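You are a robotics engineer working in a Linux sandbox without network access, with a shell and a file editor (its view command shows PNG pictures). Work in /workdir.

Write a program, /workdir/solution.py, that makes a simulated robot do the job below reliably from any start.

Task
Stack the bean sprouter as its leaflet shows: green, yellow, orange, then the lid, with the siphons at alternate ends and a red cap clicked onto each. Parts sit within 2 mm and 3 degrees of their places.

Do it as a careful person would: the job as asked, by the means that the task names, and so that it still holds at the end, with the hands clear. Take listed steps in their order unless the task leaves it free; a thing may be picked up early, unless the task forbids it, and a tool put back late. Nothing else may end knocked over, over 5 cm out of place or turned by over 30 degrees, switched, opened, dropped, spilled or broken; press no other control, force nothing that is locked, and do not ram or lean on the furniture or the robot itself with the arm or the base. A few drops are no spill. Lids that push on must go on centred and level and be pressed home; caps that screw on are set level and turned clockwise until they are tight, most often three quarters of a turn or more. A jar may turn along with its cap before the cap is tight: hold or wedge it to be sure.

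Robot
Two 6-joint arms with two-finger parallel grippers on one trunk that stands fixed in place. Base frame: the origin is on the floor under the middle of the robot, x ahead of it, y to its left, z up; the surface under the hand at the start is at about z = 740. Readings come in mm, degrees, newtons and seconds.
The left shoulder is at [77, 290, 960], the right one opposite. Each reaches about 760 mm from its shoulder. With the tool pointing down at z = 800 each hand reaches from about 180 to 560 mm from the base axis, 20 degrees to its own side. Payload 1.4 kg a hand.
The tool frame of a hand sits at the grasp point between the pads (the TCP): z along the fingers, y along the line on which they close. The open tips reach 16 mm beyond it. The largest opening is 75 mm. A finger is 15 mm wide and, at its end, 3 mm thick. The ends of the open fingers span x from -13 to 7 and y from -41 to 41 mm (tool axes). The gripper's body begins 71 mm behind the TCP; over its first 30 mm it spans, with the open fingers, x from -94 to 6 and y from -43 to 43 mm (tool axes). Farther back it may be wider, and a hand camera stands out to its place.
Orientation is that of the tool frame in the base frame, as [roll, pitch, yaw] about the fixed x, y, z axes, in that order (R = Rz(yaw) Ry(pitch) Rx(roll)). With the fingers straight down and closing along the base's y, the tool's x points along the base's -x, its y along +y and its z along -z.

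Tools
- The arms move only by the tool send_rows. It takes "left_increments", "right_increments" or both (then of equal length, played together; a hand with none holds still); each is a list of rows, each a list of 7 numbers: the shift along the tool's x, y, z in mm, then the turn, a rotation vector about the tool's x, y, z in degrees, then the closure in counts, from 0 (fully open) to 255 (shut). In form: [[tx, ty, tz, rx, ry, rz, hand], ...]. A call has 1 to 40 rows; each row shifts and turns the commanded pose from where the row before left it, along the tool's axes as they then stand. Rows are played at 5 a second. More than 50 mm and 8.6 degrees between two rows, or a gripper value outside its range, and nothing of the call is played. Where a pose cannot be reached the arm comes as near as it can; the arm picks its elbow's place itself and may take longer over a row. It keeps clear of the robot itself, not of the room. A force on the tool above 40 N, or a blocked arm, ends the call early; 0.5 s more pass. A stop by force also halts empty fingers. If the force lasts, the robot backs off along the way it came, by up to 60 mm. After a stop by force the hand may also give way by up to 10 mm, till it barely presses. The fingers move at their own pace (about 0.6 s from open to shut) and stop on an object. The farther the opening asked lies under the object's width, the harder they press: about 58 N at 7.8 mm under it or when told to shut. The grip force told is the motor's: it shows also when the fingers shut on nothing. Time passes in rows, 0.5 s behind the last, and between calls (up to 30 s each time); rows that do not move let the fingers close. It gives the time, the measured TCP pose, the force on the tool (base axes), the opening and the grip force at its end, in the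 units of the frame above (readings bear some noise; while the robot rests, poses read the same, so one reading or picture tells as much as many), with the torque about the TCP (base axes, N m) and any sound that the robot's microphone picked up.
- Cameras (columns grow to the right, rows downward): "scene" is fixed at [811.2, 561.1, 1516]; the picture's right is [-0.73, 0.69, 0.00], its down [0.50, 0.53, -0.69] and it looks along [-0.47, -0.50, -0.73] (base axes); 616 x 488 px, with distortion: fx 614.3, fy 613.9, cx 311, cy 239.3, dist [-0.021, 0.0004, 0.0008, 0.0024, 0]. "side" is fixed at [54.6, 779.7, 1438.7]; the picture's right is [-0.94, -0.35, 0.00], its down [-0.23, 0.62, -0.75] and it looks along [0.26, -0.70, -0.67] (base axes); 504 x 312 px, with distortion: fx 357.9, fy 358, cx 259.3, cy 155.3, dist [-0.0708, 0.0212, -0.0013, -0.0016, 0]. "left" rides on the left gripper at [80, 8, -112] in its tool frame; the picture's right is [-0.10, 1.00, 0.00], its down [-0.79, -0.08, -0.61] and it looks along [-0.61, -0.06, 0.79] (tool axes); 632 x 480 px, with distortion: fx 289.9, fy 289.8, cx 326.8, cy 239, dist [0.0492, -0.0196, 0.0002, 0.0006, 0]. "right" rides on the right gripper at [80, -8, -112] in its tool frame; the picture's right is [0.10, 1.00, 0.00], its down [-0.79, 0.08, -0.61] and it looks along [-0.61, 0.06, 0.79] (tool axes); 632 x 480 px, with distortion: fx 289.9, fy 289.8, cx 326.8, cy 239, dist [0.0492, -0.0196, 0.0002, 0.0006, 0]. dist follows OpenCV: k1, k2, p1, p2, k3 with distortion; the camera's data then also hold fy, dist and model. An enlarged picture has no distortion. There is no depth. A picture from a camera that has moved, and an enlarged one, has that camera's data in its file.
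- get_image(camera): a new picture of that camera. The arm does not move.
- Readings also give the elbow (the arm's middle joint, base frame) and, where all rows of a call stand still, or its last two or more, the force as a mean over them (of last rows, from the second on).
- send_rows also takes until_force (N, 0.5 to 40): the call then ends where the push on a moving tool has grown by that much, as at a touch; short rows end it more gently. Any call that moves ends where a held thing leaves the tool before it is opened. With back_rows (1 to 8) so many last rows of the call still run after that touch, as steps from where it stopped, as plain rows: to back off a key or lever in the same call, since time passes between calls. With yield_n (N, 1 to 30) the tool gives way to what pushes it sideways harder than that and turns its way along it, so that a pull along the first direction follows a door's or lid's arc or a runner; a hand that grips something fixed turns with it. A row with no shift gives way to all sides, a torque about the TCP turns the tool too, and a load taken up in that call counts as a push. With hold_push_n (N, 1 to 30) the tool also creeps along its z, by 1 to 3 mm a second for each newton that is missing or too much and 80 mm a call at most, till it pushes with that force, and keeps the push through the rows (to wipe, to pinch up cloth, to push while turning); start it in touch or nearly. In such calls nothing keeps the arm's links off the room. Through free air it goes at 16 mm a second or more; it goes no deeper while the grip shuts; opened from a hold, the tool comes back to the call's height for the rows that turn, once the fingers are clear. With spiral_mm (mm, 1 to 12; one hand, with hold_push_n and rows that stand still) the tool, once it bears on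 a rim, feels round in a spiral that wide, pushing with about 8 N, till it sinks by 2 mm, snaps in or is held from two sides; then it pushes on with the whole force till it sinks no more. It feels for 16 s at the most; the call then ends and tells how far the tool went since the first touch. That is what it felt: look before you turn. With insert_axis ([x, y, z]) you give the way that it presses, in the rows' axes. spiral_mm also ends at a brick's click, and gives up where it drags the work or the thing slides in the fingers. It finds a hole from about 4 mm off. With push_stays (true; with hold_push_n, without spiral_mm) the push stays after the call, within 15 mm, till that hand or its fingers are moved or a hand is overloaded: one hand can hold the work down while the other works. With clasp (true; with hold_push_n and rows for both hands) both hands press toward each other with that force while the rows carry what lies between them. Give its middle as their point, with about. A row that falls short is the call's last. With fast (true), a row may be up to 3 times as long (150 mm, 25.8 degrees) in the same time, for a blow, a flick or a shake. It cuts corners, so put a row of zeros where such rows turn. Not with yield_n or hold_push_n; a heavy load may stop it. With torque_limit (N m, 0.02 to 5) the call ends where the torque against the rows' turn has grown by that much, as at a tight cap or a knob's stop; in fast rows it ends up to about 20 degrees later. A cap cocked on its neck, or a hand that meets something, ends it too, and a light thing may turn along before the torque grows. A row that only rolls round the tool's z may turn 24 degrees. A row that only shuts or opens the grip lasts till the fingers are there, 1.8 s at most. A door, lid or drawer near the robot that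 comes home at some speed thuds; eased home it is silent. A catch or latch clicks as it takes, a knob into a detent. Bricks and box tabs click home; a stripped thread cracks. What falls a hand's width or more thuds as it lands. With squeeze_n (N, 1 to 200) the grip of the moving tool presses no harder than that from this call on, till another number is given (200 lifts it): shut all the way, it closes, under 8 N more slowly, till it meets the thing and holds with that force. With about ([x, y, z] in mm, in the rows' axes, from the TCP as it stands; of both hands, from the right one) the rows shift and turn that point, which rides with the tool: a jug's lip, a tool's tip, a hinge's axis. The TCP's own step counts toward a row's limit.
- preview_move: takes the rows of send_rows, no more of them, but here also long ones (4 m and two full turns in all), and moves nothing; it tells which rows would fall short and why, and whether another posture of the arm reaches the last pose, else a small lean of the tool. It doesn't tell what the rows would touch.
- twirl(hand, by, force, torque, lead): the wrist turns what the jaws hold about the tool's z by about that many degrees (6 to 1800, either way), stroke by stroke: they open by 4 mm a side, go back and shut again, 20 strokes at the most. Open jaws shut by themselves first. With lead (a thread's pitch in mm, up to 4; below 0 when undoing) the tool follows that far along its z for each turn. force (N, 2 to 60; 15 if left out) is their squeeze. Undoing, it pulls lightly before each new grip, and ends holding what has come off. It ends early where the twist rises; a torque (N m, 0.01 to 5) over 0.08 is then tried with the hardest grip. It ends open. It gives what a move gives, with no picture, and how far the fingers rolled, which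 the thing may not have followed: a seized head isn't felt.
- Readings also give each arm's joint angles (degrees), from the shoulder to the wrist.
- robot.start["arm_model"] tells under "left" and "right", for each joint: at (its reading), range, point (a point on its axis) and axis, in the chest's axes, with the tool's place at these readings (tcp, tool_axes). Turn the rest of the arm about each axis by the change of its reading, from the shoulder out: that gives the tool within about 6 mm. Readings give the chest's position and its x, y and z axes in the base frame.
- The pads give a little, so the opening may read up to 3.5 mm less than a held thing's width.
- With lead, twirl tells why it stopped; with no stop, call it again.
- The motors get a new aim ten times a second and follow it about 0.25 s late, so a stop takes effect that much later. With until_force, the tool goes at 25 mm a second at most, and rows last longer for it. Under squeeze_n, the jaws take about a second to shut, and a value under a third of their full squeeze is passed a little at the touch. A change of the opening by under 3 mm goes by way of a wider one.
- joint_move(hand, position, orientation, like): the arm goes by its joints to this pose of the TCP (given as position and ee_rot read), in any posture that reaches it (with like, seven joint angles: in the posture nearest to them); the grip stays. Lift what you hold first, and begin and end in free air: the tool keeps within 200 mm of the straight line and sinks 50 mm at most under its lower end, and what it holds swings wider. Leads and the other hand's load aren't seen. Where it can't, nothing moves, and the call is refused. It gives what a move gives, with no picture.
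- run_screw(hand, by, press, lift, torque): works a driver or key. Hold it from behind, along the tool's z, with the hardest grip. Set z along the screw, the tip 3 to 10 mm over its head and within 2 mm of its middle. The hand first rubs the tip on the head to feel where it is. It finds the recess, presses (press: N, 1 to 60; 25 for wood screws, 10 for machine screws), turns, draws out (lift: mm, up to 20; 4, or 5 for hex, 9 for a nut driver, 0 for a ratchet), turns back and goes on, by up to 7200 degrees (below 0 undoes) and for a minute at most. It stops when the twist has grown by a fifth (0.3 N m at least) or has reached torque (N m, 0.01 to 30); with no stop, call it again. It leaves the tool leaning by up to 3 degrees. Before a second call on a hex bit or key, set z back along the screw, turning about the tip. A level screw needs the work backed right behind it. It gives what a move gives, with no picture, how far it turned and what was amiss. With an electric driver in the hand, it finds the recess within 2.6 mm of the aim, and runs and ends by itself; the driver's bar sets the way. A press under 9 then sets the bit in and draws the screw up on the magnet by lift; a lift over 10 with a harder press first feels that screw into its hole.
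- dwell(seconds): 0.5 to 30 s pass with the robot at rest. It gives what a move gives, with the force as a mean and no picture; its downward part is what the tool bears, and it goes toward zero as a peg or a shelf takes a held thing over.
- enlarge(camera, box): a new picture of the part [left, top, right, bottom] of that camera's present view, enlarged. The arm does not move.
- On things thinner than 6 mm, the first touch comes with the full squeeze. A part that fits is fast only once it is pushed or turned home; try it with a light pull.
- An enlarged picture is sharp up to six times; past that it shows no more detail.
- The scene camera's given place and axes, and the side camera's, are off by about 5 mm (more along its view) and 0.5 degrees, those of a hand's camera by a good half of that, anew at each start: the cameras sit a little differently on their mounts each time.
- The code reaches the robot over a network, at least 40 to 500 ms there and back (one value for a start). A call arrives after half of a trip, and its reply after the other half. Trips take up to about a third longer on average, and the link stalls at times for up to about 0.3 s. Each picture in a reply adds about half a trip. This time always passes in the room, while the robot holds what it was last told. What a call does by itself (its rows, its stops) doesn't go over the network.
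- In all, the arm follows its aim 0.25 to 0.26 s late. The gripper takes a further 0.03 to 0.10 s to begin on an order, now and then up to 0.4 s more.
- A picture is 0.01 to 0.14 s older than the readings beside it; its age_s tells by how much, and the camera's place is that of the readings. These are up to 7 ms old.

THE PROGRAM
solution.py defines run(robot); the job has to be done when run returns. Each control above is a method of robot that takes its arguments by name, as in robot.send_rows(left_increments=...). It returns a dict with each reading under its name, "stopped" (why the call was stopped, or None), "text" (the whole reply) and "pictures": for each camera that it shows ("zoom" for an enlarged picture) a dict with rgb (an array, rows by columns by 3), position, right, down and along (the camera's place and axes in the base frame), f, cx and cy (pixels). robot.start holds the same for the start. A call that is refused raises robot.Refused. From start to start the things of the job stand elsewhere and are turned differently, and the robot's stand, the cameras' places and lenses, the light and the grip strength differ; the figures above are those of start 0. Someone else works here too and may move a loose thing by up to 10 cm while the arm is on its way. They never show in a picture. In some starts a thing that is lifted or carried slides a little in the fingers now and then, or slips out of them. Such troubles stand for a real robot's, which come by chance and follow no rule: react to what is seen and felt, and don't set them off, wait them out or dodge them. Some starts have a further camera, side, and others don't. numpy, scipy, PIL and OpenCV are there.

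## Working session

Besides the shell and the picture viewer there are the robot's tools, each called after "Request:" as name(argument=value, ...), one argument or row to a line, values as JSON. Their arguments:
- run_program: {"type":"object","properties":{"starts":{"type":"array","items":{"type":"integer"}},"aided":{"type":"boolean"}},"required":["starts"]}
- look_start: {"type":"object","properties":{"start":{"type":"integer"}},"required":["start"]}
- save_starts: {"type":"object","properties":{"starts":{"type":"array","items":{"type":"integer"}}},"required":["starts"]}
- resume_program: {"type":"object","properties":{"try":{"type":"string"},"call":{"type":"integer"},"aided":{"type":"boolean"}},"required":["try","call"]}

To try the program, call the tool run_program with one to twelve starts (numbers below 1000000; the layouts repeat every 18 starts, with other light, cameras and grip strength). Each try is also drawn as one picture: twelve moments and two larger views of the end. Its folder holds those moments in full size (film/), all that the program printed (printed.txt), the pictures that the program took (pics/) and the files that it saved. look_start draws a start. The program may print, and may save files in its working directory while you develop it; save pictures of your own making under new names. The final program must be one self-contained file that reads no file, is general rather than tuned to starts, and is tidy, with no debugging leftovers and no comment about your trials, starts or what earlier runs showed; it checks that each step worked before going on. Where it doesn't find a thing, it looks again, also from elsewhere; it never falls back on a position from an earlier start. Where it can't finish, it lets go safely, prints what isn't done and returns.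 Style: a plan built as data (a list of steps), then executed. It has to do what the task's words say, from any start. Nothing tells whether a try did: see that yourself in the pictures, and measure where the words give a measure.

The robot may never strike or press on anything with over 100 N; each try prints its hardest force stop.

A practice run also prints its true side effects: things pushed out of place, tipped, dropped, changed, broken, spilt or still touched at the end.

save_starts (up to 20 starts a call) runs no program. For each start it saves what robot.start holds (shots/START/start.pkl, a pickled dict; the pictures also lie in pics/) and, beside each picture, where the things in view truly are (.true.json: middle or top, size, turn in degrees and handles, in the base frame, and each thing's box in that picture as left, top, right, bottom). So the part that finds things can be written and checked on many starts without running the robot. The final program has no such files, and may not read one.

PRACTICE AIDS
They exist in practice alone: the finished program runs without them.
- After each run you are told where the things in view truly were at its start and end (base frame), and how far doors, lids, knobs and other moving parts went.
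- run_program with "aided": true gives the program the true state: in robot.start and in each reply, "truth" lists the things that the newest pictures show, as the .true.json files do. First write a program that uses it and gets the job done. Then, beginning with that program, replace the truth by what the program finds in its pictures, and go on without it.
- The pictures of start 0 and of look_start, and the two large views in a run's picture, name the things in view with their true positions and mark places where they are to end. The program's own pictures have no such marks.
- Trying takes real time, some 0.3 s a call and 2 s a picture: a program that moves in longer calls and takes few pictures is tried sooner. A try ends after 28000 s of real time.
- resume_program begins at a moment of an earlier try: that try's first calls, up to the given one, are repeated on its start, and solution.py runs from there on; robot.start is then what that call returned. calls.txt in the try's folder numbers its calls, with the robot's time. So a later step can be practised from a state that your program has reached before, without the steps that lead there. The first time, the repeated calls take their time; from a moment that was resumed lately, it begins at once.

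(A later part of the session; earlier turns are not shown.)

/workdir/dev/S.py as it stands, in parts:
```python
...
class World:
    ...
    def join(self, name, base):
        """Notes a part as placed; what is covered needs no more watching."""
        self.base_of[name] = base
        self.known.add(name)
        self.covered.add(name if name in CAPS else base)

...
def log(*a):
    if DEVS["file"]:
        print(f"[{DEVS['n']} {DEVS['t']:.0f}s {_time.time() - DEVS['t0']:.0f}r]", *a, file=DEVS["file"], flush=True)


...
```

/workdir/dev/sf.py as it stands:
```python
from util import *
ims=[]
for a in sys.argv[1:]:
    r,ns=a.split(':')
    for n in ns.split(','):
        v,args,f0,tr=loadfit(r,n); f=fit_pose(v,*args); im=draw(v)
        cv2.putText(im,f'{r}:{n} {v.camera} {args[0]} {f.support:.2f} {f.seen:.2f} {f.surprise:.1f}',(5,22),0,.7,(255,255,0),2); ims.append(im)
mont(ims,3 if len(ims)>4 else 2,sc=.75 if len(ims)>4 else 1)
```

Request:
run_program(
  starts=[187,188,189,190,191,192,193,194,195],
  aided=false,
)

```text
start 187: the program ran to its end; ended at 498 s after 562 calls; force stops 0; side effects: none; picture: runs/059_start187/film.png
truly, at the start (base frame, mm): sprouter drip dish middle [504.0, -66.0, 763.0], turned -14.0 degrees; green seed tray middle [375.0, 230.0, 762.0], turned -95.0 degrees; yellow seed tray middle [580.0, -237.0, 762.0], turned -9.0 degrees; orange seed tray middle [535.0, 211.0, 762.0], turned -88.0 degrees; sprouter lid middle [353.0, -317.0, 756.0], turned 91.0 degrees; siphon cap middle [336.0, 70.0, 750.0], turned -157.0 degrees; siphon cap middle [340.0, 24.0, 750.0], turned -123.0 degrees; siphon cap middle [358.0, -150.0, 750.0], turned 54.0 degrees; cone disc middle [364.0, -475.0, 771.0],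 turned -90.0 degrees; cone disc middle [454.0, -475.0, 771.0], turned -90.0 degrees; cone disc middle [364.0, -570.0, 771.0], turned -90.0 degrees; red sealing ring middle [554.0, -470.0, 761.0], turned -90.0 degrees; cone disc middle [454.0, -570.0, 771.0], turned -90.0 degrees
truly, at the end (base frame, mm): sprouter drip dish middle [504.0, -66.0, 763.0], turned -15.0 degrees; green seed tray middle [505.0, -66.0, 800.0], turned 166.0 degrees; yellow seed tray middle [505.0, -66.0, 836.0], turned -15.0 degrees; orange seed tray middle [506.0, -65.0, 872.0], turned 165.0 degrees; sprouter lid middle [506.0, -65.0, 902.0], turned 166.0 degrees; siphon cap middle [465.0, -55.0, 873.0], turned -139.0 degrees; siphon cap middle [545.0, -76.0, 837.0], turned -122.0 degrees; siphon cap middle [464.0, -56.0, 801.0], turned -109.0 degrees; sprouter leaflet middle [777.0, 44.0, 873.0], turned -89.0 degrees
green on dish: 0.2 mm and 0.0 degrees off
cap on green: clicked
yellow on green: 0.6 mm and 0.1 degrees off
cap on yellow: clicked
orange on yellow: 0.6 mm and 0.1 degrees off
cap on orange: clicked
lid on orange: 0.4 mm and 0.1 degrees off
The sprouter is stacked.

start 188: the program ran to its end; ended at 574 s after 576 calls; force stops 0; side effects: none; picture: runs/059_start188/film.png
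truly, at the start (base frame, mm): sprouter drip dish middle [449.0, 173.0, 763.0], turned -104.0 degrees; green seed tray middle [214.0, 423.0, 762.0], turned 79.0 degrees; yellow seed tray middle [435.0, -130.0, 762.0], turned -147.0 degrees; orange seed tray middle [414.0, 382.0, 762.0], turned 32.0 degrees; sprouter lid middle [230.0, -25.0, 756.0], turned 100.0 degrees; siphon cap middle [238.0, 224.0, 750.0], turned -39.0 degrees; siphon cap middle [233.0, 124.0, 750.0], turned 172.0 degrees; siphon cap middle [227.0, 179.0, 750.0], turned -49.0 degrees; cone disc middle [304.0, -325.0, 771.0], turned -90.0 degrees; red sealing ring middle [404.0, -320.0, 761.0], turned -90.0 degrees; cone disc middle [214.0, -325.0, 771.0], turned -90.0 degrees; sprouter leaflet middle [648.0, 178.0, 873.0], turned -89.0 degrees; cone disc middle [304.0, -420.0, 771.0], turned -90.0 degrees; drum hood middle [404.0, -420.0, 777.0], turned -90.0 degrees; drying board middle [314.0, -420.0, 760.0], turned -90.0 degrees; cone disc middle [214.0, -420.0, 771.0], turned -90.0 degrees
truly, at the end (base frame, mm): sprouter drip dish middle [449.0, 173.0, 763.0], turned -104.0 degrees; green seed tray middle [450.0, 173.0, 800.0], turned 76.0 degrees; yellow seed tray middle [449.0, 173.0, 836.0], turned -104.0 degrees; orange seed tray middle [449.0, 173.0, 872.0], turned 76.0 degrees; sprouter lid middle [449.0, 173.0, 902.0], turned -104.0 degrees; siphon cap middle [459.0, 214.0, 873.0], turned -36.0 degrees; siphon cap middle [459.0, 214.0, 801.0], turned -157.0 degrees; siphon cap middle [439.0, 132.0, 837.0], turned 118.0 degrees; sprouter leaflet middle [648.0, 178.0, 873.0], turned -89.0 degrees; red sealing ring middle [404.0, -320.0, 761.0], turned -90.0 degrees; cone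 disc middle [304.0, -325.0, 771.0], turned -90.0 degrees
green on dish: 0.5 mm and 0.0 degrees off
cap onto green: cap 3 has left the fingers
cap on green: clicked
yellow on green: 0.3 mm and 0.1 degrees off
cap on yellow: clicked
orange on yellow: 0.6 mm and 0.1 degrees off
cap onto orange: cap 3 has left the fingers
cap on orange: clicked
lid on orange: 0.9 mm and 0.0 degrees off
The sprouter is stacked.

start 189: the program ran to its end; ended at 501 s after 490 calls; force stops 0; side effects: none; picture: runs/059_start189/film.png
truly, at the start (base frame, mm): sprouter drip dish middle [410.0, 157.0, 763.0], turned -43.0 degrees; green seed tray middle [325.0, 363.0, 762.0], turned 102.0 degrees; yellow seed tray middle [448.0, -45.0, 762.0], turned -95.0 degrees; orange seed tray middle [495.0, 403.0, 762.0], turned 89.0 degrees; sprouter lid middle [300.0, -81.0, 756.0], turned 96.0 degrees; siphon cap middle [209.0, 350.0, 750.0], turned 172.0 degrees; siphon cap middle [281.0, 218.0, 750.0], turned 142.0 degrees; siphon cap middle [240.0, 151.0, 750.0], turned 91.0 degrees; cone disc middle [264.0, -275.0, 771.0], turned -90.0 degrees; cone disc middle [354.0, -275.0, 771.0], turned -90.0 degrees; red sealing ring middle [454.0, -270.0, 761.0], turned -90.0 degrees; cone disc middle [264.0, -370.0, 771.0], turned -90.0 degrees; cone disc middle [354.0, -370.0, 771.0], turned -90.0 degrees; drying board middle [364.0, -370.0, 760.0], turned -90.0 degrees; drum hood middle [454.0, -370.0, 777.0], turned -90.0 degrees; sprouter leaflet middle [687.0, 169.0, 873.0], turned -91.0 degrees
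truly, at the end (base frame, mm): sprouter drip dish middle [410.0, 157.0, 763.0], turned -43.0 degrees; green seed tray middle [410.0, 157.0, 800.0], turned 137.0 degrees; yellow seed tray middle [410.0, 157.0, 836.0], turned -43.0 degrees; orange seed tray middle [411.0, 157.0, 872.0], turned 137.0 degrees; sprouter lid middle [410.0, 157.0, 902.0], turned 136.0 degrees; siphon cap middle [380.0, 186.0, 873.0], turned -6.0 degrees; siphon cap middle [441.0, 128.0, 837.0], turned 6.0 degrees; siphon cap middle [380.0, 186.0, 801.0], turned 137.0 degrees; cone disc middle [354.0, -275.0, 771.0], turned -90.0 degrees; red sealing ring middle [454.0, -270.0, 761.0], turned -90.0 degrees; cone disc middle [264.0, -275.0, 771.0], turned -90.0 degrees; sprouter leaflet middle [687.0, 169.0, 873.0], turned -91.0 degrees; drum hood middle [454.0, -370.0, 777.0], turned -90.0 degrees; cone disc middle [354.0, -370.0, 771.0], turned -90.0 degrees; drying board middle [364.0, -370.0, 760.0], turned -90.0 degrees; cone disc middle [264.0, -370.0, 771.0], turned -90.0 degrees
green on dish: 0.4 mm and 0.1 degrees off
cap onto green: cap 2 has left the fingers
cap on green: clicked
yellow on green: 0.7 mm and 0.1 degrees off
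cap on yellow: clicked
orange onto yellow: orange not seen where expected
orange on yellow: 0.4 mm and 0.2 degrees off
cap on orange: clicked
lid on orange: 0.6 mm and 0.0 degrees off
The sprouter is stacked.

start 190: the program ran to its end; ended at 453 s after 447 calls; force stops 0; side effects: none; picture: runs/059_start190/film.png
truly, at the start (base frame, mm): sprouter drip dish middle [427.0, 63.0, 763.0], turned 180.0 degrees; green seed tray middle [334.0, 262.0, 762.0], turned 79.0 degrees; yellow seed tray middle [525.0, -178.0, 762.0], turned -71.0 degrees; orange seed tray middle [529.0, 297.0, 762.0], turned -156.0 degrees; sprouter lid middle [327.0, -147.0, 756.0], turned -66.0 degrees; siphon cap middle [453.0, 156.0, 750.0], turned -48.0 degrees; siphon cap middle [313.0, 33.0, 750.0], turned -14.0 degrees; siphon cap middle [256.0, -1.0, 750.0], turned 45.0 degrees; cone disc middle [314.0, -375.0, 771.0], turned -90.0 degrees; cone disc middle [404.0, -375.0, 771.0], turned -90.0 degrees; red sealing ring middle [504.0, -370.0, 761.0], turned -90.0 degrees; cone disc middle [314.0, -470.0, 771.0], turned -90.0 degrees; cone disc middle [404.0, -470.0, 771.0], turned -90.0 degrees; drying board middle [414.0, -470.0, 760.0], turned -90.0 degrees; drum hood middle [504.0, -470.0, 777.0], turned -90.0 degrees; cone disc middle [314.0, -565.0, 771.0], turned -90.0 degrees
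truly, at the end (base frame, mm): sprouter drip dish middle [427.0, 63.0, 763.0], turned 180.0 degrees; green seed tray middle [427.0, 63.0, 800.0], turned 180.0 degrees; yellow seed tray middle [427.0, 63.0, 836.0], turned 0.0 degrees; orange seed tray middle [427.0, 64.0, 872.0], turned 180.0 degrees; sprouter lid middle [427.0, 63.0, 902.0], turned 0.0 degrees; siphon cap middle [469.0, 63.0, 837.0], turned 117.0 degrees; siphon cap middle [385.0, 63.0, 801.0], turned 166.0 degrees; siphon cap middle [385.0, 64.0, 873.0], turned 151.0 degrees; cone disc middle [404.0, -375.0, 771.0], turned -90.0 degrees; sprouter leaflet middle [761.0, 72.0, 873.0], turned -83.0 degrees; cone disc middle [314.0, -375.0, 771.0], turned -90.0 degrees; red sealing ring middle [504.0, -370.0, 761.0], turned -90.0 degrees
green on dish: 0.6 mm and 0.0 degrees off
cap on green: clicked
yellow on green: 0.1 mm and 0.0 degrees off
cap on yellow: clicked
orange on yellow: 0.8 mm and 0.0 degrees off
cap on orange: clicked
lid on orange: 0.6 mm and 0.2 degrees off
The sprouter is stacked.

start 191: the program ran to its end; ended at 583 s after 490 calls; force stops 0; side effects: none; picture: runs/059_start191/film.png
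truly, at the start (base frame, mm): sprouter drip dish middle [549.0, 212.0, 763.0], turned 63.0 degrees; green seed tray middle [419.0, 474.0, 762.0], turned 15.0 degrees; yellow seed tray middle [614.0, -81.0, 762.0], turned -161.0 degrees; orange seed tray middle [661.0, 430.0, 762.0], turned -179.0 degrees; sprouter lid middle [423.0, -85.0, 756.0], turned -118.0 degrees; siphon cap middle [395.0, 243.0, 750.0], turned 94.0 degrees; siphon cap middle [469.0, 70.0, 750.0], turned -60.0 degrees; siphon cap middle [430.0, 164.0, 750.0], turned -159.0 degrees; cone disc middle [414.0, -275.0, 771.0], turned -90.0 degrees; cone disc middle [504.0, -275.0, 771.0], turned -90.0 degrees; cone disc middle [414.0, -370.0, 771.0], turned -90.0 degrees; cone disc middle [504.0, -370.0, 771.0], turned -90.0 degrees; red sealing ring middle [604.0, -270.0, 761.0], turned -90.0 degrees; drying board middle [514.0, -370.0, 760.0], turned -90.0 degrees; cone disc middle [414.0, -465.0, 771.0], turned -90.0 degrees; drum hood middle [604.0, -370.0, 777.0], turned -90.0 degrees
truly, at the end (base frame, mm): sprouter drip dish middle [549.0, 212.0, 763.0], turned 63.0 degrees; green seed tray middle [549.0, 212.0, 800.0], turned -116.0 degrees; yellow seed tray middle [549.0, 212.0, 836.0], turned 64.0 degrees; orange seed tray middle [549.0, 212.0, 872.0], turned -116.0 degrees; sprouter lid middle [549.0, 211.0, 902.0], turned -116.0 degrees; siphon cap middle [531.0, 174.0, 873.0], turned 128.0 degrees; siphon cap middle [567.0, 250.0, 837.0], turned -42.0 degrees; siphon cap middle [530.0, 174.0, 801.0], turned 54.0 degrees; sprouter leaflet middle [826.0, 117.0, 873.0], turned -92.0 degrees; cone disc middle [414.0, -275.0, 771.0], turned -90.0 degrees; cone disc middle [504.0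, -275.0, 771.0], turned -90.0 degrees
green on dish: 0.4 mm and 0.0 degrees off
cap on green: clicked
yellow on green: 0.7 mm and 0.0 degrees off
cap on yellow: clicked
orange onto yellow: orange not seen where expected
orange on yellow: 0.5 mm and 0.0 degrees off
cap on orange: clicked
lid on orange: 0.7 mm and 0.1 degrees off
The sprouter is stacked.

start 192: the program ran to its end; ended at 504 s after 464 calls; force stops 0; side effects: none; picture: runs/059_start192/film.png
truly, at the start (base frame, mm): sprouter drip dish middle [515.0, 235.0, 763.0], turned -93.0 degrees; green seed tray middle [323.0, 369.0, 762.0], turned 48.0 degrees; yellow seed tray middle [535.0, -12.0, 762.0], turned 83.0 degrees; orange seed tray middle [515.0, 413.0, 762.0], turned 98.0 degrees; sprouter lid middle [350.0, -135.0, 756.0], turned 117.0 degrees; siphon cap middle [417.0, 247.0, 750.0], turned -96.0 degrees; siphon cap middle [529.0, 128.0, 750.0], turned -67.0 degrees; siphon cap middle [286.0, 122.0, 750.0], turned 157.0 degrees; cone disc middle [314.0, -325.0, 771.0], turned -90.0 degrees; cone disc middle [404.0, -325.0, 771.0], turned -90.0 degrees; red sealing ring middle [504.0, -320.0, 761.0], turned -90.0 degrees; cone disc middle [314.0, -420.0, 771.0], turned -90.0 degrees; cone disc middle [404.0, -420.0, 771.0], turned -90.0 degrees; drying board middle [414.0, -420.0, 760.0], turned -90.0 degrees; sprouter leaflet middle [748.0, 178.0, 873.0], turned -83.0 degrees
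truly, at the end (base frame, mm): sprouter drip dish middle [515.0, 235.0, 763.0], turned -93.0 degrees; green seed tray middle [515.0, 235.0, 800.0], turned -93.0 degrees; yellow seed tray middle [515.0, 235.0, 836.0], turned 87.0 degrees; orange seed tray middle [515.0, 235.0, 872.0], turned -93.0 degrees; sprouter lid middle [514.0, 235.0, 902.0], turned 87.0 degrees; siphon cap middle [518.0, 277.0, 837.0], turned -69.0 degrees; siphon cap middle [513.0, 193.0, 873.0], turned -87.0 degrees; sprouter leaflet middle [748.0, 178.0, 873.0], turned -83.0 degrees
green on dish: 0.4 mm and 0.3 degrees off
cap on green: clicked
yellow on green: 0.3 mm and 0.2 degrees off
cap on yellow: clicked
orange on yellow: 0.6 mm and 0.1 degrees off
cap onto orange: cap 1 not seen where expected
cap on orange: clicked
lid on orange: 0.7 mm and 0.1 degrees off
The sprouter is stacked.

start 193: the program ran to its end; ended at 608 s after 612 calls; force stops 0; side effects: none; picture: runs/059_start193/film.png
truly, at the start (base frame, mm): sprouter drip dish middle [424.0, 198.0, 763.0], turned 3.0 degrees; green seed tray middle [313.0, 397.0, 762.0], turned -68.0 degrees; yellow seed tray middle [563.0, 27.0, 762.0], turned -92.0 degrees; orange seed tray middle [533.0, 368.0, 762.0], turned 11.0 degrees; sprouter lid middle [366.0, -115.0, 756.0], turned -174.0 degrees; siphon cap middle [373.0, 94.0, 750.0], turned -35.0 degrees; siphon cap middle [273.0, 196.0, 750.0], turned -123.0 degrees; siphon cap middle [430.0, 46.0, 750.0], turned 149.0 degrees; cone disc middle [314.0, -275.0, 771.0], turned -90.0 degrees; cone disc middle [404.0, -275.0, 771.0], turned -90.0 degrees; cone disc middle [314.0, -370.0, 771.0], turned -90.0 degrees; red sealing ring middle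 [504.0, -270.0, 761.0], turned -90.0 degrees; cone disc middle [404.0, -370.0, 771.0], turned -90.0 degrees; drying board middle [414.0, -370.0, 760.0], turned -90.0 degrees; sprouter leaflet middle [744.0, 203.0, 873.0], turned -88.0 degrees
truly, at the end (base frame, mm): sprouter drip dish middle [424.0, 198.0, 763.0], turned 3.0 degrees; green seed tray middle [424.0, 198.0, 800.0], turned -176.0 degrees; yellow seed tray middle [424.0, 198.0, 836.0], turned 4.0 degrees; orange seed tray middle [424.0, 198.0, 872.0], turned -177.0 degrees; sprouter lid middle [425.0, 198.0, 902.0], turned -176.0 degrees; siphon cap middle [382.0, 196.0, 801.0], turned 75.0 degrees; siphon cap middle [466.0, 201.0, 837.0], turned -119.0 degrees; siphon cap middle [382.0, 196.0, 873.0], turned -178.0 degrees; cone disc middle [314.0, -275.0, 771.0], turned -90.0 degrees; cone disc middle [404.0, -275.0, 771.0], turned -90.0 degrees; sprouter leaflet middle [744.0, 203.0, 873.0], turned -88.0 degrees; red sealing ring middle [504.0, -270.0, 761.0], turned -90.0 degrees
green on dish: 0.3 mm and 0.1 degrees off
cap on green: clicked
yellow onto green: no clear way for the left hand
yellow onto green: no clear way for the right hand
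yellow on green: 0.2 mm and 0.1 degrees off
cap on yellow: clicked
orange on yellow: 0.2 mm and 0.2 degrees off
cap on orange: clicked
lid on orange: 0.9 mm and 0.1 degrees off
The sprouter is stacked.

start 194: the program ran to its end; ended at 714 s after 541 calls; force stops 0; side effects: none; picture: runs/059_start194/film.png
truly, at the start (base frame, mm): sprouter drip dish middle [443.0, 119.0, 763.0], turned -87.0 degrees; green seed tray middle [304.0, 316.0, 762.0], turned -90.0 degrees; yellow seed tray middle [528.0, -79.0, 762.0], turned -116.0 degrees; orange seed tray middle [492.0, 330.0, 762.0], turned -86.0 degrees; sprouter lid middle [356.0, -91.0, 756.0], turned -85.0 degrees; siphon cap middle [311.0, 134.0, 750.0], turned -7.0 degrees; siphon cap middle [292.0, 57.0, 750.0], turned -94.0 degrees; siphon cap middle [256.0, -20.0, 750.0], turned -49.0 degrees; cone disc middle [314.0, -325.0, 771.0], turned -90.0 degrees; cone disc middle [404.0, -325.0, 771.0], turned -90.0 degrees; cone disc middle [314.0, -420.0, 771.0], turned -90.0 degrees; red sealing ring middle [504.0, -320.0, 761.0], turned -90.0 degrees; cone disc middle [404.0, -420.0, 771.0], turned -90.0 degrees; drying board middle [414.0, -420.0, 760.0], turned -90.0 degrees
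truly, at the end (base frame, mm): sprouter drip dish middle [443.0, 119.0, 763.0], turned -87.0 degrees; green seed tray middle [443.0, 119.0, 800.0], turned 93.0 degrees; yellow seed tray middle [442.0, 120.0, 836.0], turned -87.0 degrees; orange seed tray middle [443.0, 119.0, 872.0], turned 93.0 degrees; sprouter lid middle [443.0, 119.0, 902.0], turned -87.0 degrees; siphon cap middle [441.0, 161.0, 801.0], turned 26.0 degrees; siphon cap middle [445.0, 78.0, 837.0], turned 14.0 degrees; siphon cap middle [441.0, 161.0, 873.0], turned -106.0 degrees; sprouter leaflet middle [751.0, 188.0, 873.0], turned -83.0 degrees; cone disc middle [314.0, -325.0, 771.0], turned -90.0 degrees; cone disc middle [404.0, -325.0, 771.0], turned -90.0 degrees
green on dish: 0.4 mm and 0.0 degrees off
cap on green: clicked
yellow on green: 0.4 mm and 0.2 degrees off
cap on yellow: clicked
orange on yellow: 0.4 mm and 0.3 degrees off
cap on orange: clicked
lid on orange: 0.6 mm and 0.1 degrees off
The sprouter is stacked.

start 195: the program ran to its end; ended at 542 s after 593 calls; force stops 0; side effects: none; picture: runs/059_start195/film.png
truly, at the start (base frame, mm): sprouter drip dish middle [452.0, 57.0, 763.0], turned 1.0 degrees; green seed tray middle [307.0, 257.0, 762.0], turned -97.0 degrees; yellow seed tray middle [512.0, -161.0, 762.0], turned -120.0 degrees; orange seed tray middle [472.0, 301.0, 762.0], turned 108.0 degrees; sprouter lid middle [314.0, -252.0, 756.0], turned 81.0 degrees; siphon cap middle [307.0, 27.0, 750.0], turned -160.0 degrees; siphon cap middle [289.0, 87.0, 750.0], turned -161.0 degrees; siphon cap middle [333.0, -43.0, 750.0], turned -3.0 degrees; cone disc middle [354.0, -425.0, 771.0], turned -90.0 degrees; cone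 disc middle [264.0, -425.0, 771.0], turned -90.0 degrees; red sealing ring middle [454.0, -420.0, 761.0], turned -90.0 degrees; cone disc middle [354.0, -520.0, 771.0], turned -90.0 degrees; drying board middle [364.0, -520.0, 760.0], turned -90.0 degrees; drum hood middle [454.0, -520.0, 777.0], turned -90.0 degrees; sprouter leaflet middle [716.0, 71.0, 873.0], turned -91.0 degrees; white parting disc middle [354.0, -615.0, 781.0], turned -90.0 degrees
truly, at the end (base frame, mm): sprouter drip dish middle [452.0, 57.0, 763.0], turned 1.0 degrees; green seed tray middle [452.0, 56.0, 800.0], turned 1.0 degrees; yellow seed tray middle [452.0, 56.0, 836.0], turned -179.0 degrees; orange seed tray middle [452.0, 55.0, 872.0], turned 1.0 degrees; sprouter lid middle [452.0, 55.0, 902.0], turned 1.0 degrees; siphon cap middle [410.0, 55.0, 837.0], turned 6.0 degrees; siphon cap middle [494.0, 56.0, 873.0], turned -130.0 degrees; siphon cap middle [494.0, 57.0, 801.0], turned -92.0 degrees; sprouter leaflet middle [716.0, 71.0, 873.0], turned -91.0 degrees; cone disc middle [354.0, -425.0, 771.0], turned -90.0 degrees; red sealing ring middle [454.0, -420.0, 761.0], turned -90.0 degrees; cone disc middle [264.0, -425.0, 771.0], turned -90.0 degrees
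green on dish: 0.7 mm and 0.1 degrees off
cap on green: clicked
yellow on green: 0.7 mm and 0.0 degrees off
cap on yellow: clicked
orange on yellow: 0.7 mm and 0.2 degrees off
cap on orange: clicked
lid on orange: 0.3 mm and 0.1 degrees off
The sprouter is stacked.
```

```bash
cd /workdir && cp solution.py dev/final_059.py && cp -r dev/src dev/src_ctx12 && ls runs/059_start187 runs/059_start187/film; ls runs/059_start187/pics | tail -12; ls runs/058_start9701/pics | tail -6; f=$(ls shots/7/pics/*scene.true.json); head -c 900 $f; echo; head -5 dev/rel.py dev/tight.py dev/scat.py dev/sf.py
```

```text
runs/059_start187:
calls.txt
film
film.png
pics
printed.txt
solution.py

runs/059_start187/film:
00_0s.png
01_20s.png
02_48s.png
03_82s.png
04_113s.png
05_147s.png
06_179s.png
07_226s.png
08_267s.png
09_358s.png
10_428s.png
11_498s.png
591_zoom.json
591_zoom.png
592_zoom.json
592_zoom.png
593_zoom.json
593_zoom.png
594_zoom.json
594_zoom.png
595_zoom.json
595_zoom.png
596_right.json
596_right.png
993_zoom.json
993_zoom.png
994_zoom.json
994_zoom.png
995_zoom.json
995_zoom.png
{"time_s": 0.0, "things": [{"name": "sprouter drip dish", "centre": [504.0, -66.0, 763.0], "size": [150.0, 110.0, 46.0], "yaw": -14.0, "tilt": 0, "foot_top_z": [740.0, 786.0], "box": [273, 234, 358, 328]}, {"name": "green seed tray", "centre": [375.0, 230.0, 762.0], "size": [150.0, 110.0, 44.0], "yaw": -95.0, "tilt": 0, "foot_top_z": [740.0, 784.0], "box": [337, 96, 429, 183]}, {"name": "yellow seed tray", "centre": [580.0, -237.0, 762.0], "size": [150.0, 110.0, 44.0], "yaw": -9.0, "tilt": 0, "foot_top_z": [740.0, 784.0], "box": [230, 320, 319, 419]}, {"name": "orange seed tray", "centre": [535.0, 211.0, 762.0], "size": [150.0, 110.0, 44.0], "yaw": -88.0, "tilt": 0, "foot_top_z": [740.0, 784.0], "box":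 [382, 157, 476, 248]}, {"name": "sprouter lid", "centre": [353.0, -317.0, 756.0], "size": [150.0, 110.0, 32.0], "yaw": 91.0, "tilt": 0, "foot_top_z": [740.0, 772.0], "box": [126, 284, 218,
==> dev/rel.py <==
import sys,re,glob,numpy as np
np.set_printoptions(precision=2,suppress=True)
E={}
for f in [f for r in sys.argv[1:] for f in glob.glob(f'/workdir/runs/{int(r):03d}_*/log.txt')]:
    L=open(f).read().split('\n'); cur=None

==> dev/tight.py <==
# can a cap lying against a wall be fetched?
from pl import *
def sim(a):
    s,k=a
    st,w,p=setup(s); rng=np.random.default_rng(100*s+k)

==> dev/scat.py <==
import sys,re,glob,numpy as np
np.set_printoptions(precision=2,suppress=True)
A={'box':[],'cap':[]};n=0;res=0;ent={'box':0,'cap':0};lin={'box':0,'cap':0};fin=[]
v=lambda l:np.array(re.search(r'\] \w+ \[([^]]*)\]',l)[1].split(),float)
for f in [f for r in sys.argv[1:] for f in glob.glob(f'/workdir/runs/{int(r):03d}_*/log.txt')]:

==> dev/sf.py <==
from util import *
ims=[]
for a in sys.argv[1:]:
    r,ns=a.split(':')
    for n in ns.split(','):
```

```bash
cd /workdir && tail -12 runs/059_start187/calls.txt | cut -c1-110; python3 - <<'EOF'
import cv2,glob,numpy as np
rows=[]
for s in (187,195):
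    f=sorted(glob.glob(f'runs/059_start{s}/pics/*.png'))[-4:]
    rows.append(np.hstack([cv2.resize(cv2.imread(x),(400,310),interpolation=cv2.INTER_AREA) for x in f]))
cv2.imwrite('pics/ends.png',np.vstack(rows))
EOF
sed -n 75,222p dev/src/40_belief.py
```

```text
551 490.6 s send_rows
552 492.5 s send_rows
553 492.6 s enlarge
554 492.8 s get_image
555 493.0 s enlarge
556 493.2 s enlarge
557 494.0 s enlarge
558 494.1 s enlarge
559 494.3 s enlarge
560 494.6 s get_image
561 496.1 s preview_move
562 498.4 s send_rows
        return [level(*SIPHON[:2], CAP_SEAT, yaw) for yaw in range(0, 360, 15)]
    yaws = (180,) if kind in TRAYS and base in TRAYS else (0, 180)
    return [level(0, 0, TOP[base] - FOOT, yaw) for yaw in yaws]


class World:
    """The arms, the cameras and the parts.  The arms' true angles are learnt from the pictures."""

    PLAY = (0.15, 0.08, 0.1, 0.25, 0.25, 0.25)
    GIVE = (0.4, 0.3, 0.4, 1.0, 1.0, 0.7)

    def __init__(self, start):
        self.arms = {hand: Arm(start, hand) for hand in HANDS}
        self.belief = Belief()
        self.parent = {}  # the hand that a camera or a held part rides with
        self.known = set()  # parts whose place is known
        self.covered = set()  # parts that need no more watching
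        self.carried = set()  # parts that have been lifted, and so may have fallen
        self.base_of = {}  # what each placed part sits on
        self.leaflet = None
        self.clicked = False
        for camera, picture in start["pictures"].items():
            T = View(picture).pose
            if camera in HANDS:
                mount = inv(self.arms[camera].reading) @ T
                self.parent[camera + " camera"] = camera
                self.belief.set(camera + " camera", mount, spread(2, 2, 3.5, 0.3, 0.3, 0.3))
                self.belief.set(camera + " offsets", np.zeros(6), spread(1.5, 1.5, 1.5, 2.5, 2.5, 2.5))
                self.belief.set(camera + " play", np.zeros(6), spread(*self.PLAY))
            else:
                self.belief.set(camera + " camera", T, spread(5, 5, 9, 0.5, 0.5, 0.5))

    def frame(self, name, mean=None):
        """The believed pose of a hand's tool, a camera or a part."""
        mean = mean or self.belief.mean
        if name in HANDS:
            arm = self.arms[name]
            return arm.forward(arm.joints + mean[name + " offsets"] + mean[name + " play"]) @ arm.residue
        return self.frame(self.parent[name], mean) @ mean[name] if name in self.parent else mean[name]

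    def sources(self, name):
        if name in HANDS:
            return {name + " offsets", name + " play"}
        return {name} | (self.sources(self.parent[name]) if name in self.parent else set())

    def relation(self, origin, name):
        """The pose of a frame in another (None is the base) as a function of the state, and what it depends on."""
        if origin is None:
            return lambda mean: self.frame(name, mean), self.sources(name)
        sources = self.sources(origin) ^ self.sources(name)
        return lambda mean: inv(self.frame(origin, mean)) @ self.frame(name, mean), sources

    def offsets(self, hand):
        return self.belief.mean[hand + " offsets"] + self.belief.mean[hand + " play"]

    def listen(self, reply):
        self.clicked |= any(sound in str(reply.get("heard")) for sound in ("snap", "click"))

    def note(self, reply):
        """Takes in new readings; the farther an arm went, the less is known of its errors."""
        self.listen(reply)
        for hand, arm in self.arms.items():
            before = arm.joints
            arm.read(reply)
            moved = np.abs(arm.joints - before)
            self.belief.loosen(hand + " offsets", spread(0.02, 0.025, 0.035, 0.055, 0.05, 0.04) * moved.sum())
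            self.belief.fade(hand + " play", np.exp(-moved - 0.05 * moved.sum()), self.PLAY)

    def attach(self, name, hand):
        """From now on the part rides with the hand, or with None stays where it is."""
        function, names = self.relation(hand, name)
        mean = self.belief.mean
        self.belief.replace(name, function(mean), self.belief.slope(function, names, mean))
        self.parent.pop(name, None)
        if hand:
            self.parent[name] = hand
            self.carried.add(name)

    def join(self, name, base):
        """Notes a part as placed; what is covered needs no more watching."""
        self.base_of[name] = base
        self.known.add(name)
        self.covered.add(name if name in CAPS else base)

    def restack(self, name):
        """Expects each tier about under the one above it, as all may have been pushed; returns them, top first."""
        if name not in self.base_of:
            return [name]
        base, mean = self.base_of[name], self.belief.mean
        down = inv(self.seating(name, base)[0])
        self.belief.replace(base, mean[name] @ down, self.belief.slope(lambda state: state[name] @ down, [name], mean))
        self.loosen(base, 1.2, 0, 0, 0.7)
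        return [name] + self.restack(base)

    def reopen(self, tray):
        """Takes back that a tray is placed; returns its base."""
        self.restack(tray)
        self.covered.remove(self.base_of[tray])
        self.loosen(tray, 1, 0.5, 0.5, 0.5)
        return self.base_of.pop(tray)

    def seating(self, name, base):
        """The seat on a base that a part is nearest to, and the part's pose in it."""
        T = inv(self.frame(base)) @ self.frame(name)
        nearest = min(seats(kind_of(name), base), key=lambda seat: norm(to_vector(inv(seat) @ T)))
        return nearest, inv(nearest) @ T

    def rest(self, name, base, sigma):
        """Takes in that a part lies flat on its base, to within sigma (mm and degrees)."""
        relation, (seat, miss) = self.relation(base, name), self.seating(name, base)
        information, noise = spread(0, 0, 1, 1, 1, 0) / sigma ** 2, 1e-4 * np.eye(6)
        prior = np.linalg.inv(self.belief.doubt(*relation) + noise)
        step = np.linalg.solve(information + prior, -information @ to_vector(miss))
        self.belief.update(*relation, seat @ miss @ from_vector(step), information, noise)

    def beside(self, tray, name):
        """How far a part's middle is outside a tray's walls, seen from above."""
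        return norm(np.maximum(np.abs((inv(self.frame(tray)) @ self.frame(name))[:2, 3]) - HALF, 0))

    def next_level(self):
        """The height of the seat on top of the stack."""
        return TABLE + sum(TOP[name] - FOOT for name in ("dish", *self.base_of) if name not in CAPS)

    def load(self, hand):
        return next((name for name in PARTS if self.parent.get(name) == hand), None)

    def slack(self, name, across, up, tilt, yaw):
        """A covariance for a part, given about the vertical."""
        A = adjoint(pose(self.frame(name)[:3, :3].T))
        return A @ spread(across, across, up, tilt, tilt, yaw) @ A.T

    def nudge(self, name):
        """A covariance for a part that has slid in the fingers or been pushed."""
        return self.slack(name, *((3, 3, 5, 5) if name in self.parent else (7, 0.3, 0.3, 5)))

    def loosen(self, name, *sigmas):
        self.belief.loosen(name, self.slack(name, *sigmas))

    def in_view(self):
        return [name for name in PARTS if name in self.known and name not in self.covered]

    def leaflet_block(self):
        """The leaflets lean back; while they haven't been seen, they count as close behind the dish."""
        foot = self.leaflet
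        if foot is None:
            foot = level(self.frame("dish")[0, 3] + 110 if "dish" in self.known else 550, 200, TABLE, 0)
        return foot @ turn(y=30) @ shift(20, LEAFLET_WIDTH / 2 - 590, 155), np.array([22, 600, 160])
```

View /workdir/pics/ends.png

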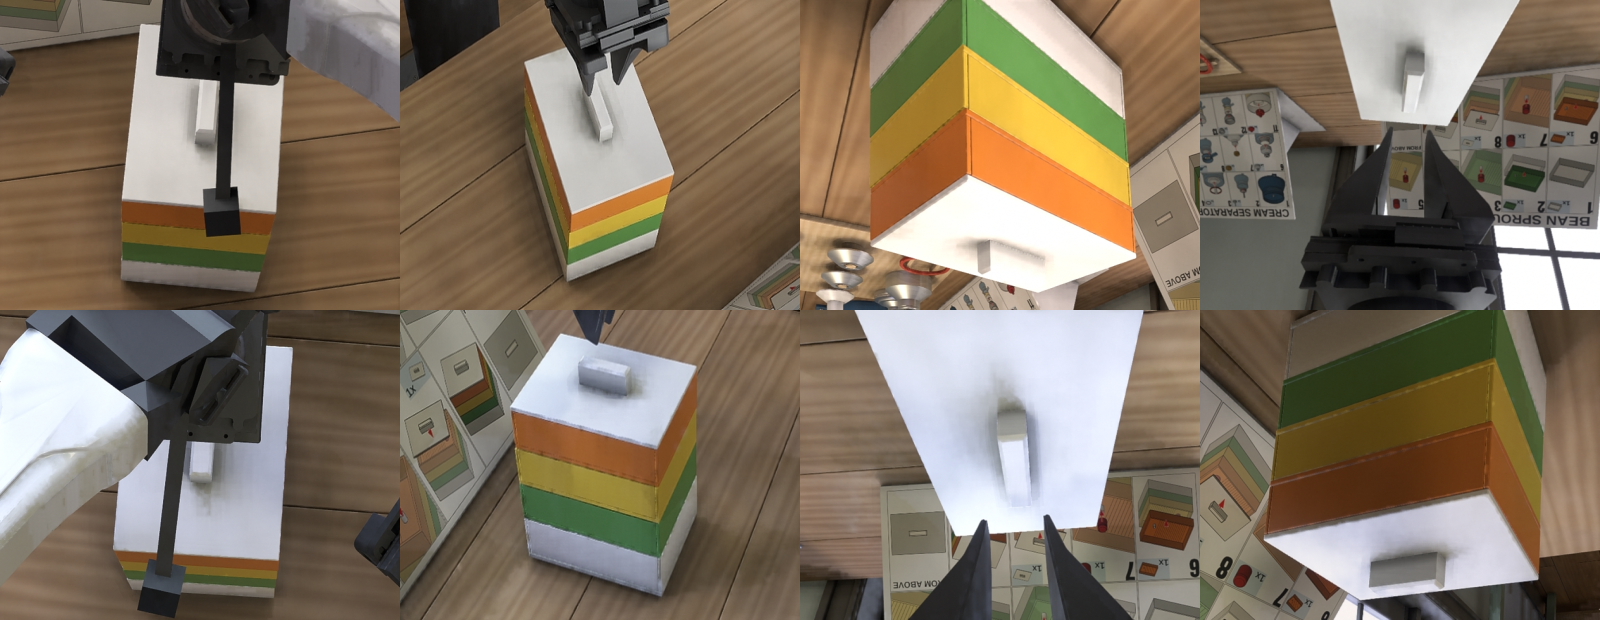

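```bash
cd /workdir && cat > dev/st.py <<'EOF'
import glob,re,sys,numpy as np
np.set_printoptions(precision=2,suppress=True,linewidth=200)
E={};fin=[]
v=lambda s:np.array(s.split(),float)
for f in [f for r in sys.argv[1:] for f in sorted(glob.glob(f'/workdir/runs/{int(r):03d}_*/log.txt'))]:
    last=None
    for l in open(f):
        if '] stack ' in l:
            last=[(n,v(b),v(t),v(e)) for n,b,t,e in re.findall(r'(\w+) \[([^]]*)\] t\[([^]]*)\] e\[([^]]*)\]',l)]
            n,b,t,e=last[-1]; E.setdefault(n,[]).append(e)
    if last and last[-1][0]=='lid': fin.append([np.linalg.norm(b) for n,b,t,e in last]+[max(np.linalg.norm(t) for n,b,t,e in last)])
for n,e in E.items():
    e=np.array(e); e=e[np.isfinite(e).all(1)]; print(n,len(e),'var',(e**2).mean().round(3),'sigma',np.sqrt(max((e**2).mean()-1/6,0)).round(2),'max',np.abs(e).max())
fin=np.array(fin); print(len(fin),'rms',np.sqrt((fin**2).mean(0))); print(np.sort(fin[:,:4].max(1))); print(np.sort(fin[:,4]))
EOF
python3 dev/st.py 47 48 50 51 52 55 56 57 58
```

```text
green 56 var 0.219 sigma 0.23 max 1.2
yellow 58 var 0.17 sigma 0.06 max 1.0
orange 59 var 0.292 sigma 0.35 max 1.9
lid 29 var 0.362 sigma 0.44 max 1.3
22 rms [0.62 0.94 0.8  0.69 1.28]
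[0.51 0.54 0.6  0.64 0.67 0.71 0.85 0.92 0.92 0.94 1.   1.   1.03 1.08 1.17 1.2  1.24 1.24 1.33 1.42 1.48 1.49]
[1.   1.   1.   1.   1.   1.   1.   1.   1.   1.   1.   1.   1.   1.41 1.41 1.41 1.41 1.41 1.41 1.41 2.   2.24]
```

```bash
cd /workdir && cat > dev/st2.py <<'EOF'
import glob,re,sys,numpy as np
v=lambda s:np.array(s.split(),float)
for f in [f for r in sys.argv[2:] for f in sorted(glob.glob(f'/workdir/runs/{int(r):03d}_*/log.txt'))]:
    S=[[(n,v(b),v(t)) for n,b,t in re.findall(r'(\w+) \[([^]]*)\] t\[([^]]*)\]',l)] for l in open(f) if '] stack ' in l]
    if S and (max(np.linalg.norm(b) for n,b,t in S[-1])>float(sys.argv[1]) or max(np.linalg.norm(t) for n,b,t in S[-1])>1.9):
        print(f.split('/')[3])
        for k in range(len(S[-1])): print('  ',S[-1][k][0][0],' '.join('%.1f,%.1f(%.0f,%.0f)'%(*s[k][1],*s[k][2]) for s in S if len(s)>k))
EOF
python3 dev/st2.py 1.15 47 48 50 51 52 55 56 57 58
```

```text
051_start164
   g 0.4,-0.5(0,0) 0.4,-0.0(0,0) 0.4,-0.2(0,0) 0.4,-0.3(1,0) 0.6,-0.6(1,-1) 0.6,-0.7(1,-1) 0.5,-0.6(1,-1) 0.6,-0.7(1,-1)
   y 1.0,-0.1(1,0) 0.6,-0.3(1,0) 1.2,-1.0(1,-2) 1.0,-0.8(1,-2) 1.1,-0.9(1,-2) 1.1,-1.0(1,-2)
   o 0.6,-1.1(1,-2) 0.3,-0.7(1,-2) 1.0,-0.8(1,-2) 1.0,-1.1(1,-2)
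   l 1.1,-1.0(1,-2) 0.8,-0.7(1,-2)
052_start8000
   g -0.1,0.2(0,0) -0.0,0.5(0,1) 0.2,0.2(0,1) -0.1,0.2(0,1) 0.4,-0.5(1,0) 0.4,-0.7(1,0) -0.0,-0.4(0,-1) 0.1,-0.6(0,0)
   y 0.2,0.1(0,0) -0.1,-0.0(0,0) 0.5,-1.0(0,-1) 0.6,-1.2(1,-1) -0.4,-0.9(-1,-1) -0.4,-1.0(-1,0)
   o 0.3,-1.1(0,-1) 0.5,-0.9(0,-1) -0.7,-0.5(-1,-1) -0.9,-0.8(-1,0)
   l -1.4,0.1(-2,-1) -0.4,-0.7(-1,0)
055_start9002
   g 0.4,-0.1(0,0) 0.7,-0.1(1,0) 0.5,-0.1(0,0) 0.6,-0.3(1,-1) -0.1,-0.3(0,-1) 0.1,-0.3(0,-1) 0.1,-0.7(0,-1) -0.1,-0.6(0,-1)
   y 0.9,0.4(1,0) 1.3,-0.3(1,0) -0.4,-0.5(-1,-1) 0.5,-0.3(0,-1) -0.2,-1.4(0,-2) -0.3,-1.2(0,-2)
   o 0.8,-0.1(1,0) -0.4,-1.3(-1,-2) -0.3,-0.7(-1,-1)
   l 0.4,0.3(0,-1)
055_start9005
   g 0.2,-0.3(0,-1) 0.3,-0.5(0,-1) 0.4,0.0(0,-1) 0.6,-0.5(0,-1) 0.6,-0.0(0,-1) 0.7,-0.3(0,-1) 0.7,-0.3(0,-1) 0.5,-0.9(0,-1)
   y 0.4,0.1(0,0) 0.5,0.4(0,0) 0.4,0.3(0,0) 0.9,-1.1(0,-2) 0.7,-1.2(0,-2) 0.7,-1.3(0,-1)
   o -0.0,0.6(0,0) 0.8,-1.7(0,-2) 0.1,-1.2(0,-2) 0.2,-0.8(0,-1)
   l -0.0,-0.2(-1,-1)
055_start9006
   g 0.1,0.4(0,1) 0.1,0.2(0,1) 0.4,0.1(1,1) 0.2,-0.3(1,1) 0.5,-0.3(1,0)
   y 0.8,0.4(1,1) 1.2,0.0(1,1) 1.2,0.1(1,0)
   o 0.9,0.2(1,0)
056_start9010
   g -0.7,0.4(0,1) -0.6,0.6(0,1) -0.3,-0.1(0,0) -0.2,-0.5(0,-1) -0.2,-0.5(0,-1) 0.1,0.4(0,1) 0.3,0.6(0,1) 0.1,0.6(0,1)
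   y -0.3,-0.6(0,0) -0.8,-0.5(-1,0) -0.6,-0.3(0,0) 0.3,1.2(0,1) -0.2,1.1(0,1) -0.3,1.2(0,1)
   o -0.1,-0.2(0,0) 1.0,2.0(1,2) -0.5,0.4(-1,1) -0.4,0.6(0,1)
   l 0.1,0.2(0,0)
057_start9006
   g 0.3,-0.1(1,0) 0.4,0.7(0,1) 0.5,0.3(0,1) 0.6,-0.7(1,0) 0.1,-0.1(0,0) 0.0,-0.2(0,0) -0.0,-0.0(0,0) -0.1,-0.0(0,0) -0.0,-0.6(0,0)
   y 0.8,0.1(1,0) 1.6,-0.7(2,0) -0.0,0.3(0,0) 0.2,-0.3(0,0) 0.0,-0.5(0,0) 0.2,-0.5(0,0) 0.6,-1.0(1,-1)
   o -0.1,-0.4(0,-1) 0.8,-0.9(1,-1) 0.8,-0.8(1,-1) 0.7,-0.9(1,-1)
   l 1.2,0.6(1,0) 0.4,0.2(1,-1)
058_start9701
   g -0.4,-0.1(0,0) -0.3,-0.0(0,0) -0.4,0.1(0,0) -0.4,0.1(0,0) -0.6,1.4(0,0) -0.5,0.5(0,0) -0.3,0.5(0,0) -0.3,0.7(0,0)
   y -0.7,-0.4(0,0) -0.5,-0.6(0,0) -0.1,-0.2(0,0) -0.2,1.2(0,1) -0.3,1.0(0,1) -0.3,1.3(0,1)
   o -0.0,0.2(0,1) 0.1,1.9(1,2) -0.1,0.5(0,0) -0.3,0.8(0,0)
   l -0.7,0.4(0,0)
058_start9703
   g 0.1,0.0(1,0) 0.5,0.1(0,0) 0.4,-0.2(0,0) 0.5,-0.0(0,-1) 0.5,-0.2(0,-1) 0.4,-0.2(0,0) 0.4,0.1(0,0) 0.5,0.2(0,0)
   y 0.1,-0.6(0,-1) 1.1,0.2(1,0) 0.6,-0.2(1,-1) 0.9,0.6(1,0) 1.0,1.0(1,1) 0.9,1.1(1,1)
   o 0.3,0.1(0,0) 1.3,1.4(1,1) 0.8,0.6(0,0) 0.6,0.5(0,0)
   l 0.2,-0.1(0,0)
```

```bash
cd /workdir/dev && cat util.py; sed -n '/^class View/,/def project/p;/^def fit_pose/,/^def box_candidates/p' src/20_vision.py | head -110; cat ../runs/059_start187/pics/595_zoom.json
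```

```text
import sys; sys.path.insert(0,'/workdir/dev')
import pickle, json, glob, time
from S import *
import base
np.set_printoptions(precision=2,suppress=True,linewidth=200)
def draw(v,k=1,im=None):
    if im is None: im=cv2.resize(v.rgb.astype(np.uint8),None,fx=k,fy=k,interpolation=cv2.INTER_CUBIC)
    px,n,o,hit,free=v.debug[:5]
    for p,h,f in zip(px,hit,free):
        if f: cv2.circle(im,tuple(((p+.5)*k-.5).round().astype(int)),1,(0,255,255) if h else (255,0,255),-1)
    return im
def mont(ims,n,f='pics/a.png',sc=1):
    h=max(i.shape[0] for i in ims); w=max(i.shape[1] for i in ims)
    M=np.zeros((h*((len(ims)+n-1)//n),w*n,3),np.uint8)
    for k,i in enumerate(ims): M[k//n*h:k//n*h+i.shape[0],k%n*w:k%n*w+i.shape[1]]=i
    cv2.imwrite('/workdir/'+f,cv2.resize(M,None,fx=sc,fy=sc,interpolation=cv2.INTER_AREA)[...,::-1])
def loadpic(f):
    p=json.load(open(f.replace('.png','.json'))); p['rgb']=cv2.imread(f)[...,::-1].copy(); return p
NAMES={'green seed tray':'green','yellow seed tray':'yellow','orange seed tray':'orange','sprouter drip dish':'dish','sprouter lid':'lid','siphon cap':'cap','sprouter leaflet':'leaflet'}
def start(s):
    st=pickle.load(open(f'/workdir/shots/{s}/start.pkl','rb')); th={}
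    for f in glob.glob(f'/workdir/shots/{s}/pics/*.true.json'):
        for t in json.load(open(f))['things']: th[(t['name'],tuple(t['centre']))]=t
    return st,things(th.values())
def things(ts):
    out={'cap':[]}
    for t in ts:
        k=NAMES.get(t['name']); T=level(*t['centre'][:2],t['foot_top_z'][0],t['yaw'])
        if k=='cap': out[k].append(T)
        elif k: out[k]=T
    return out
def rundir(r): a,b=r.split('_'); return f'/workdir/runs/{int(a):03d}_start{b}'
def loadfit(run,n):
    d=rundir(run); meta,hid,args,f,tr=pickle.load(open(f'{d}/fits/{n}.pkl','rb'))
    v=View.__new__(View); v.__dict__.update(meta); v.rgb=cv2.imread(d+'/'+meta['file'])[...,::-1].astype(np.float32); v.hidden=cv2.imdecode(hid,0); v.tones={}
    if len(args)==8 and isinstance(args[7],bool): args=args[:7]+((args[7],False),)
    return v,args,Fit(*f),tr
class View:
    """A picture with its lens, the camera's pose and a mask of what is hidden."""

    def __init__(self, picture, camera=None):
        self.camera = camera
        self.rgb = picture["rgb"].astype(np.float32)
        self.size = np.array(self.rgb.shape[1::-1])
        self.focal = np.array([picture["f"], picture.get("fy", picture["f"])])
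        self.centre = np.array([picture["cx"], picture["cy"]]) - 0.5
        self.dist = np.array(picture.get("dist", np.zeros(5)), float)
        u, _, vt = np.linalg.svd(np.array([picture[k] for k in ("right", "down", "along")]).T)
        self.pose = pose(u @ vt, picture["position"])
        self.hidden = np.zeros(self.rgb.shape[:2], np.uint8)
        self.tones = {}

    def pixels(self, local):
        xy = np.clip(local[..., :2] / np.maximum(local[..., 2:], 1.0), -20, 20)
        x, y = xy[..., 0], xy[..., 1]
        k1, k2, p1, p2, k3 = self.dist
        r = np.minimum(x * x + y * y, 2.2)
        gain = 1 + r * (k1 + r * (k2 + r * k3))
        bent = np.stack([x * gain + 2 * p1 * x * y + p2 * (r + 2 * x * x),
                         y * gain + 2 * p2 * x * y + p1 * (r + 2 * y * y)], -1)
        return bent * self.focal + self.centre

    def project(self, points):
def fit_pose(view, kind, guess, doubt, start, reach, blocks=(), balls=np.zeros((0, 4)), state=()):
    """Fits the edges within reach mm of start, for a part expected at guess with the covariance doubt."""
    edges = {"cap": lambda eye: round_edges(eye, CAP_PROFILE),
             "siphon": lambda eye: round_edges(eye, SIPHON_PROFILE, SIPHON * (1, 1, 0)),
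             "fingers": finger_edges}.get(kind, lambda eye: box_edges(eye, kind, *state))
    small = kind in ("cap", "siphon")
    prior = np.linalg.inv(doubt + 1e-6 * np.eye(6))
    scale = view.scale(apply(start, (0, 0, TOP.get(kind, 0))))
    widest = float(np.clip(reach * scale, 6, 90))
    stages = [("rough", width) for width in (widest, widest / 1.5, widest / 2.2) if width > 18]
    stages += [("search", min(widest, 18)), ("search", 6), ("fine", 2.5), ("fine", 2.5)]
    T = start
    for stage, width in stages:
        local = inv(view.pose) @ T
        points, tangents, outward, outline, weights = edges(inv(local)[:3, 3])
        pixels = view.pixels(apply(local, points))
        flow = np.stack([view.pixels(apply(local, points + 0.1 * e)) - pixels for e in np.eye(3)], -1) * 10
        normals = unit(np.einsum("nij,nj->ni", flow, tangents))[:, ::-1] * (1, -1)
        normals *= np.sign(np.einsum("ni,nij,nj->n", normals, flow, outward))[:, None]
        push = np.einsum("ni,nij->nj", normals, flow)
        J = np.hstack([push, np.radians(np.cross(points, push))])
        steps = np.linspace(-width, width, 41) if stage == "rough" else np.arange(-int(2 * width), 2 * width + 0.1) / 2
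        glossy = (kind == "cap") & (points[:, 2] == TOP["cap"])
        scores, free = edge_scores(view, kind, pixels, normals, outline, glossy, steps, stage != "rough")
        seen = free[:, len(steps) // 2] & in_sight(view.pose[:3, 3], apply(T, points), blocks, balls)
        if seen.mean() < 0.08:
            return Fit(T, np.zeros((6, 6)), 0.0, 0.0, 0.0)
        drift, step, counted = to_vector(inv(guess) @ T), np.zeros(6), np.where(outline, 1.0, 0.5)
        if stage == "search":
            step = likeliest_step((scores * free)[seen], counted[seen], steps, J[seen], prior, drift)
        else:
            offset, clarity = nearest_edges(scores, free, steps)
            noise = max(math.hypot(1.2, scale * (0.15 if small else 0.8)), width / 2.5)
            for tolerance in (0.8, 0.5, 0.3, 0.25, 0.2):
                w = weights * clarity * seen / (1 + ((offset - J @ step) / (tolerance * width)) ** 2) / noise ** 2
                information = J.T @ (w[:, None] * J)
                step = np.linalg.solve(information + prior, J.T @ (w * offset) - prior @ drift)
        T = T @ from_vector(step)
    hit = (np.abs(offset - J @ step) < max(0.8, (0.35 if small else 0.55) * scale ** 0.75)) & (clarity > 0.2)
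    view.debug = (pixels, normals, offset, hit, seen, points, outline, offset - J @ step, push)  # DEV
    support = (counted * hit)[seen].sum() / max(counted[seen].sum(), 1.0)
    return Fit(T, information, support, seen.mean(), math.sqrt(drift @ prior @ drift))


def plan_view(view, image, z, yaw=0.0):
    """The picture laid on the plane at height z, on a grid turned by yaw, and the grid's points."""
    steps = np.arange(-640, 641, CELL)
    grid = np.stack(np.meshgrid(steps, steps, indexing="ij") + (np.zeros((len(steps),) * 2),), -1)
    points = apply(level(450, 50, z, yaw), grid)
    pixels = view.project(points)
    return view.sample(image, pixels), view.shows(pixels), points


def turned(image, yaw):
    middle = (image.shape[0] - 1) / 2
    return cv2.warpAffine(image.astype(np.float32), cv2.getRotationMatrix2D((middle, middle), -yaw, 1), image.shape)


def box_candidates(view, kind, z, count=4):
{"position": [374.0, 220.4, 1028.4], "right": [0.8264, 0.5579, 0.0768], "down": [0.0098, -0.1506, 0.9886], "along": [0.563, -0.8161, -0.13], "f": 714.0, "cx": 467.0, "cy": 577.8, "age_s": 0.102}
```

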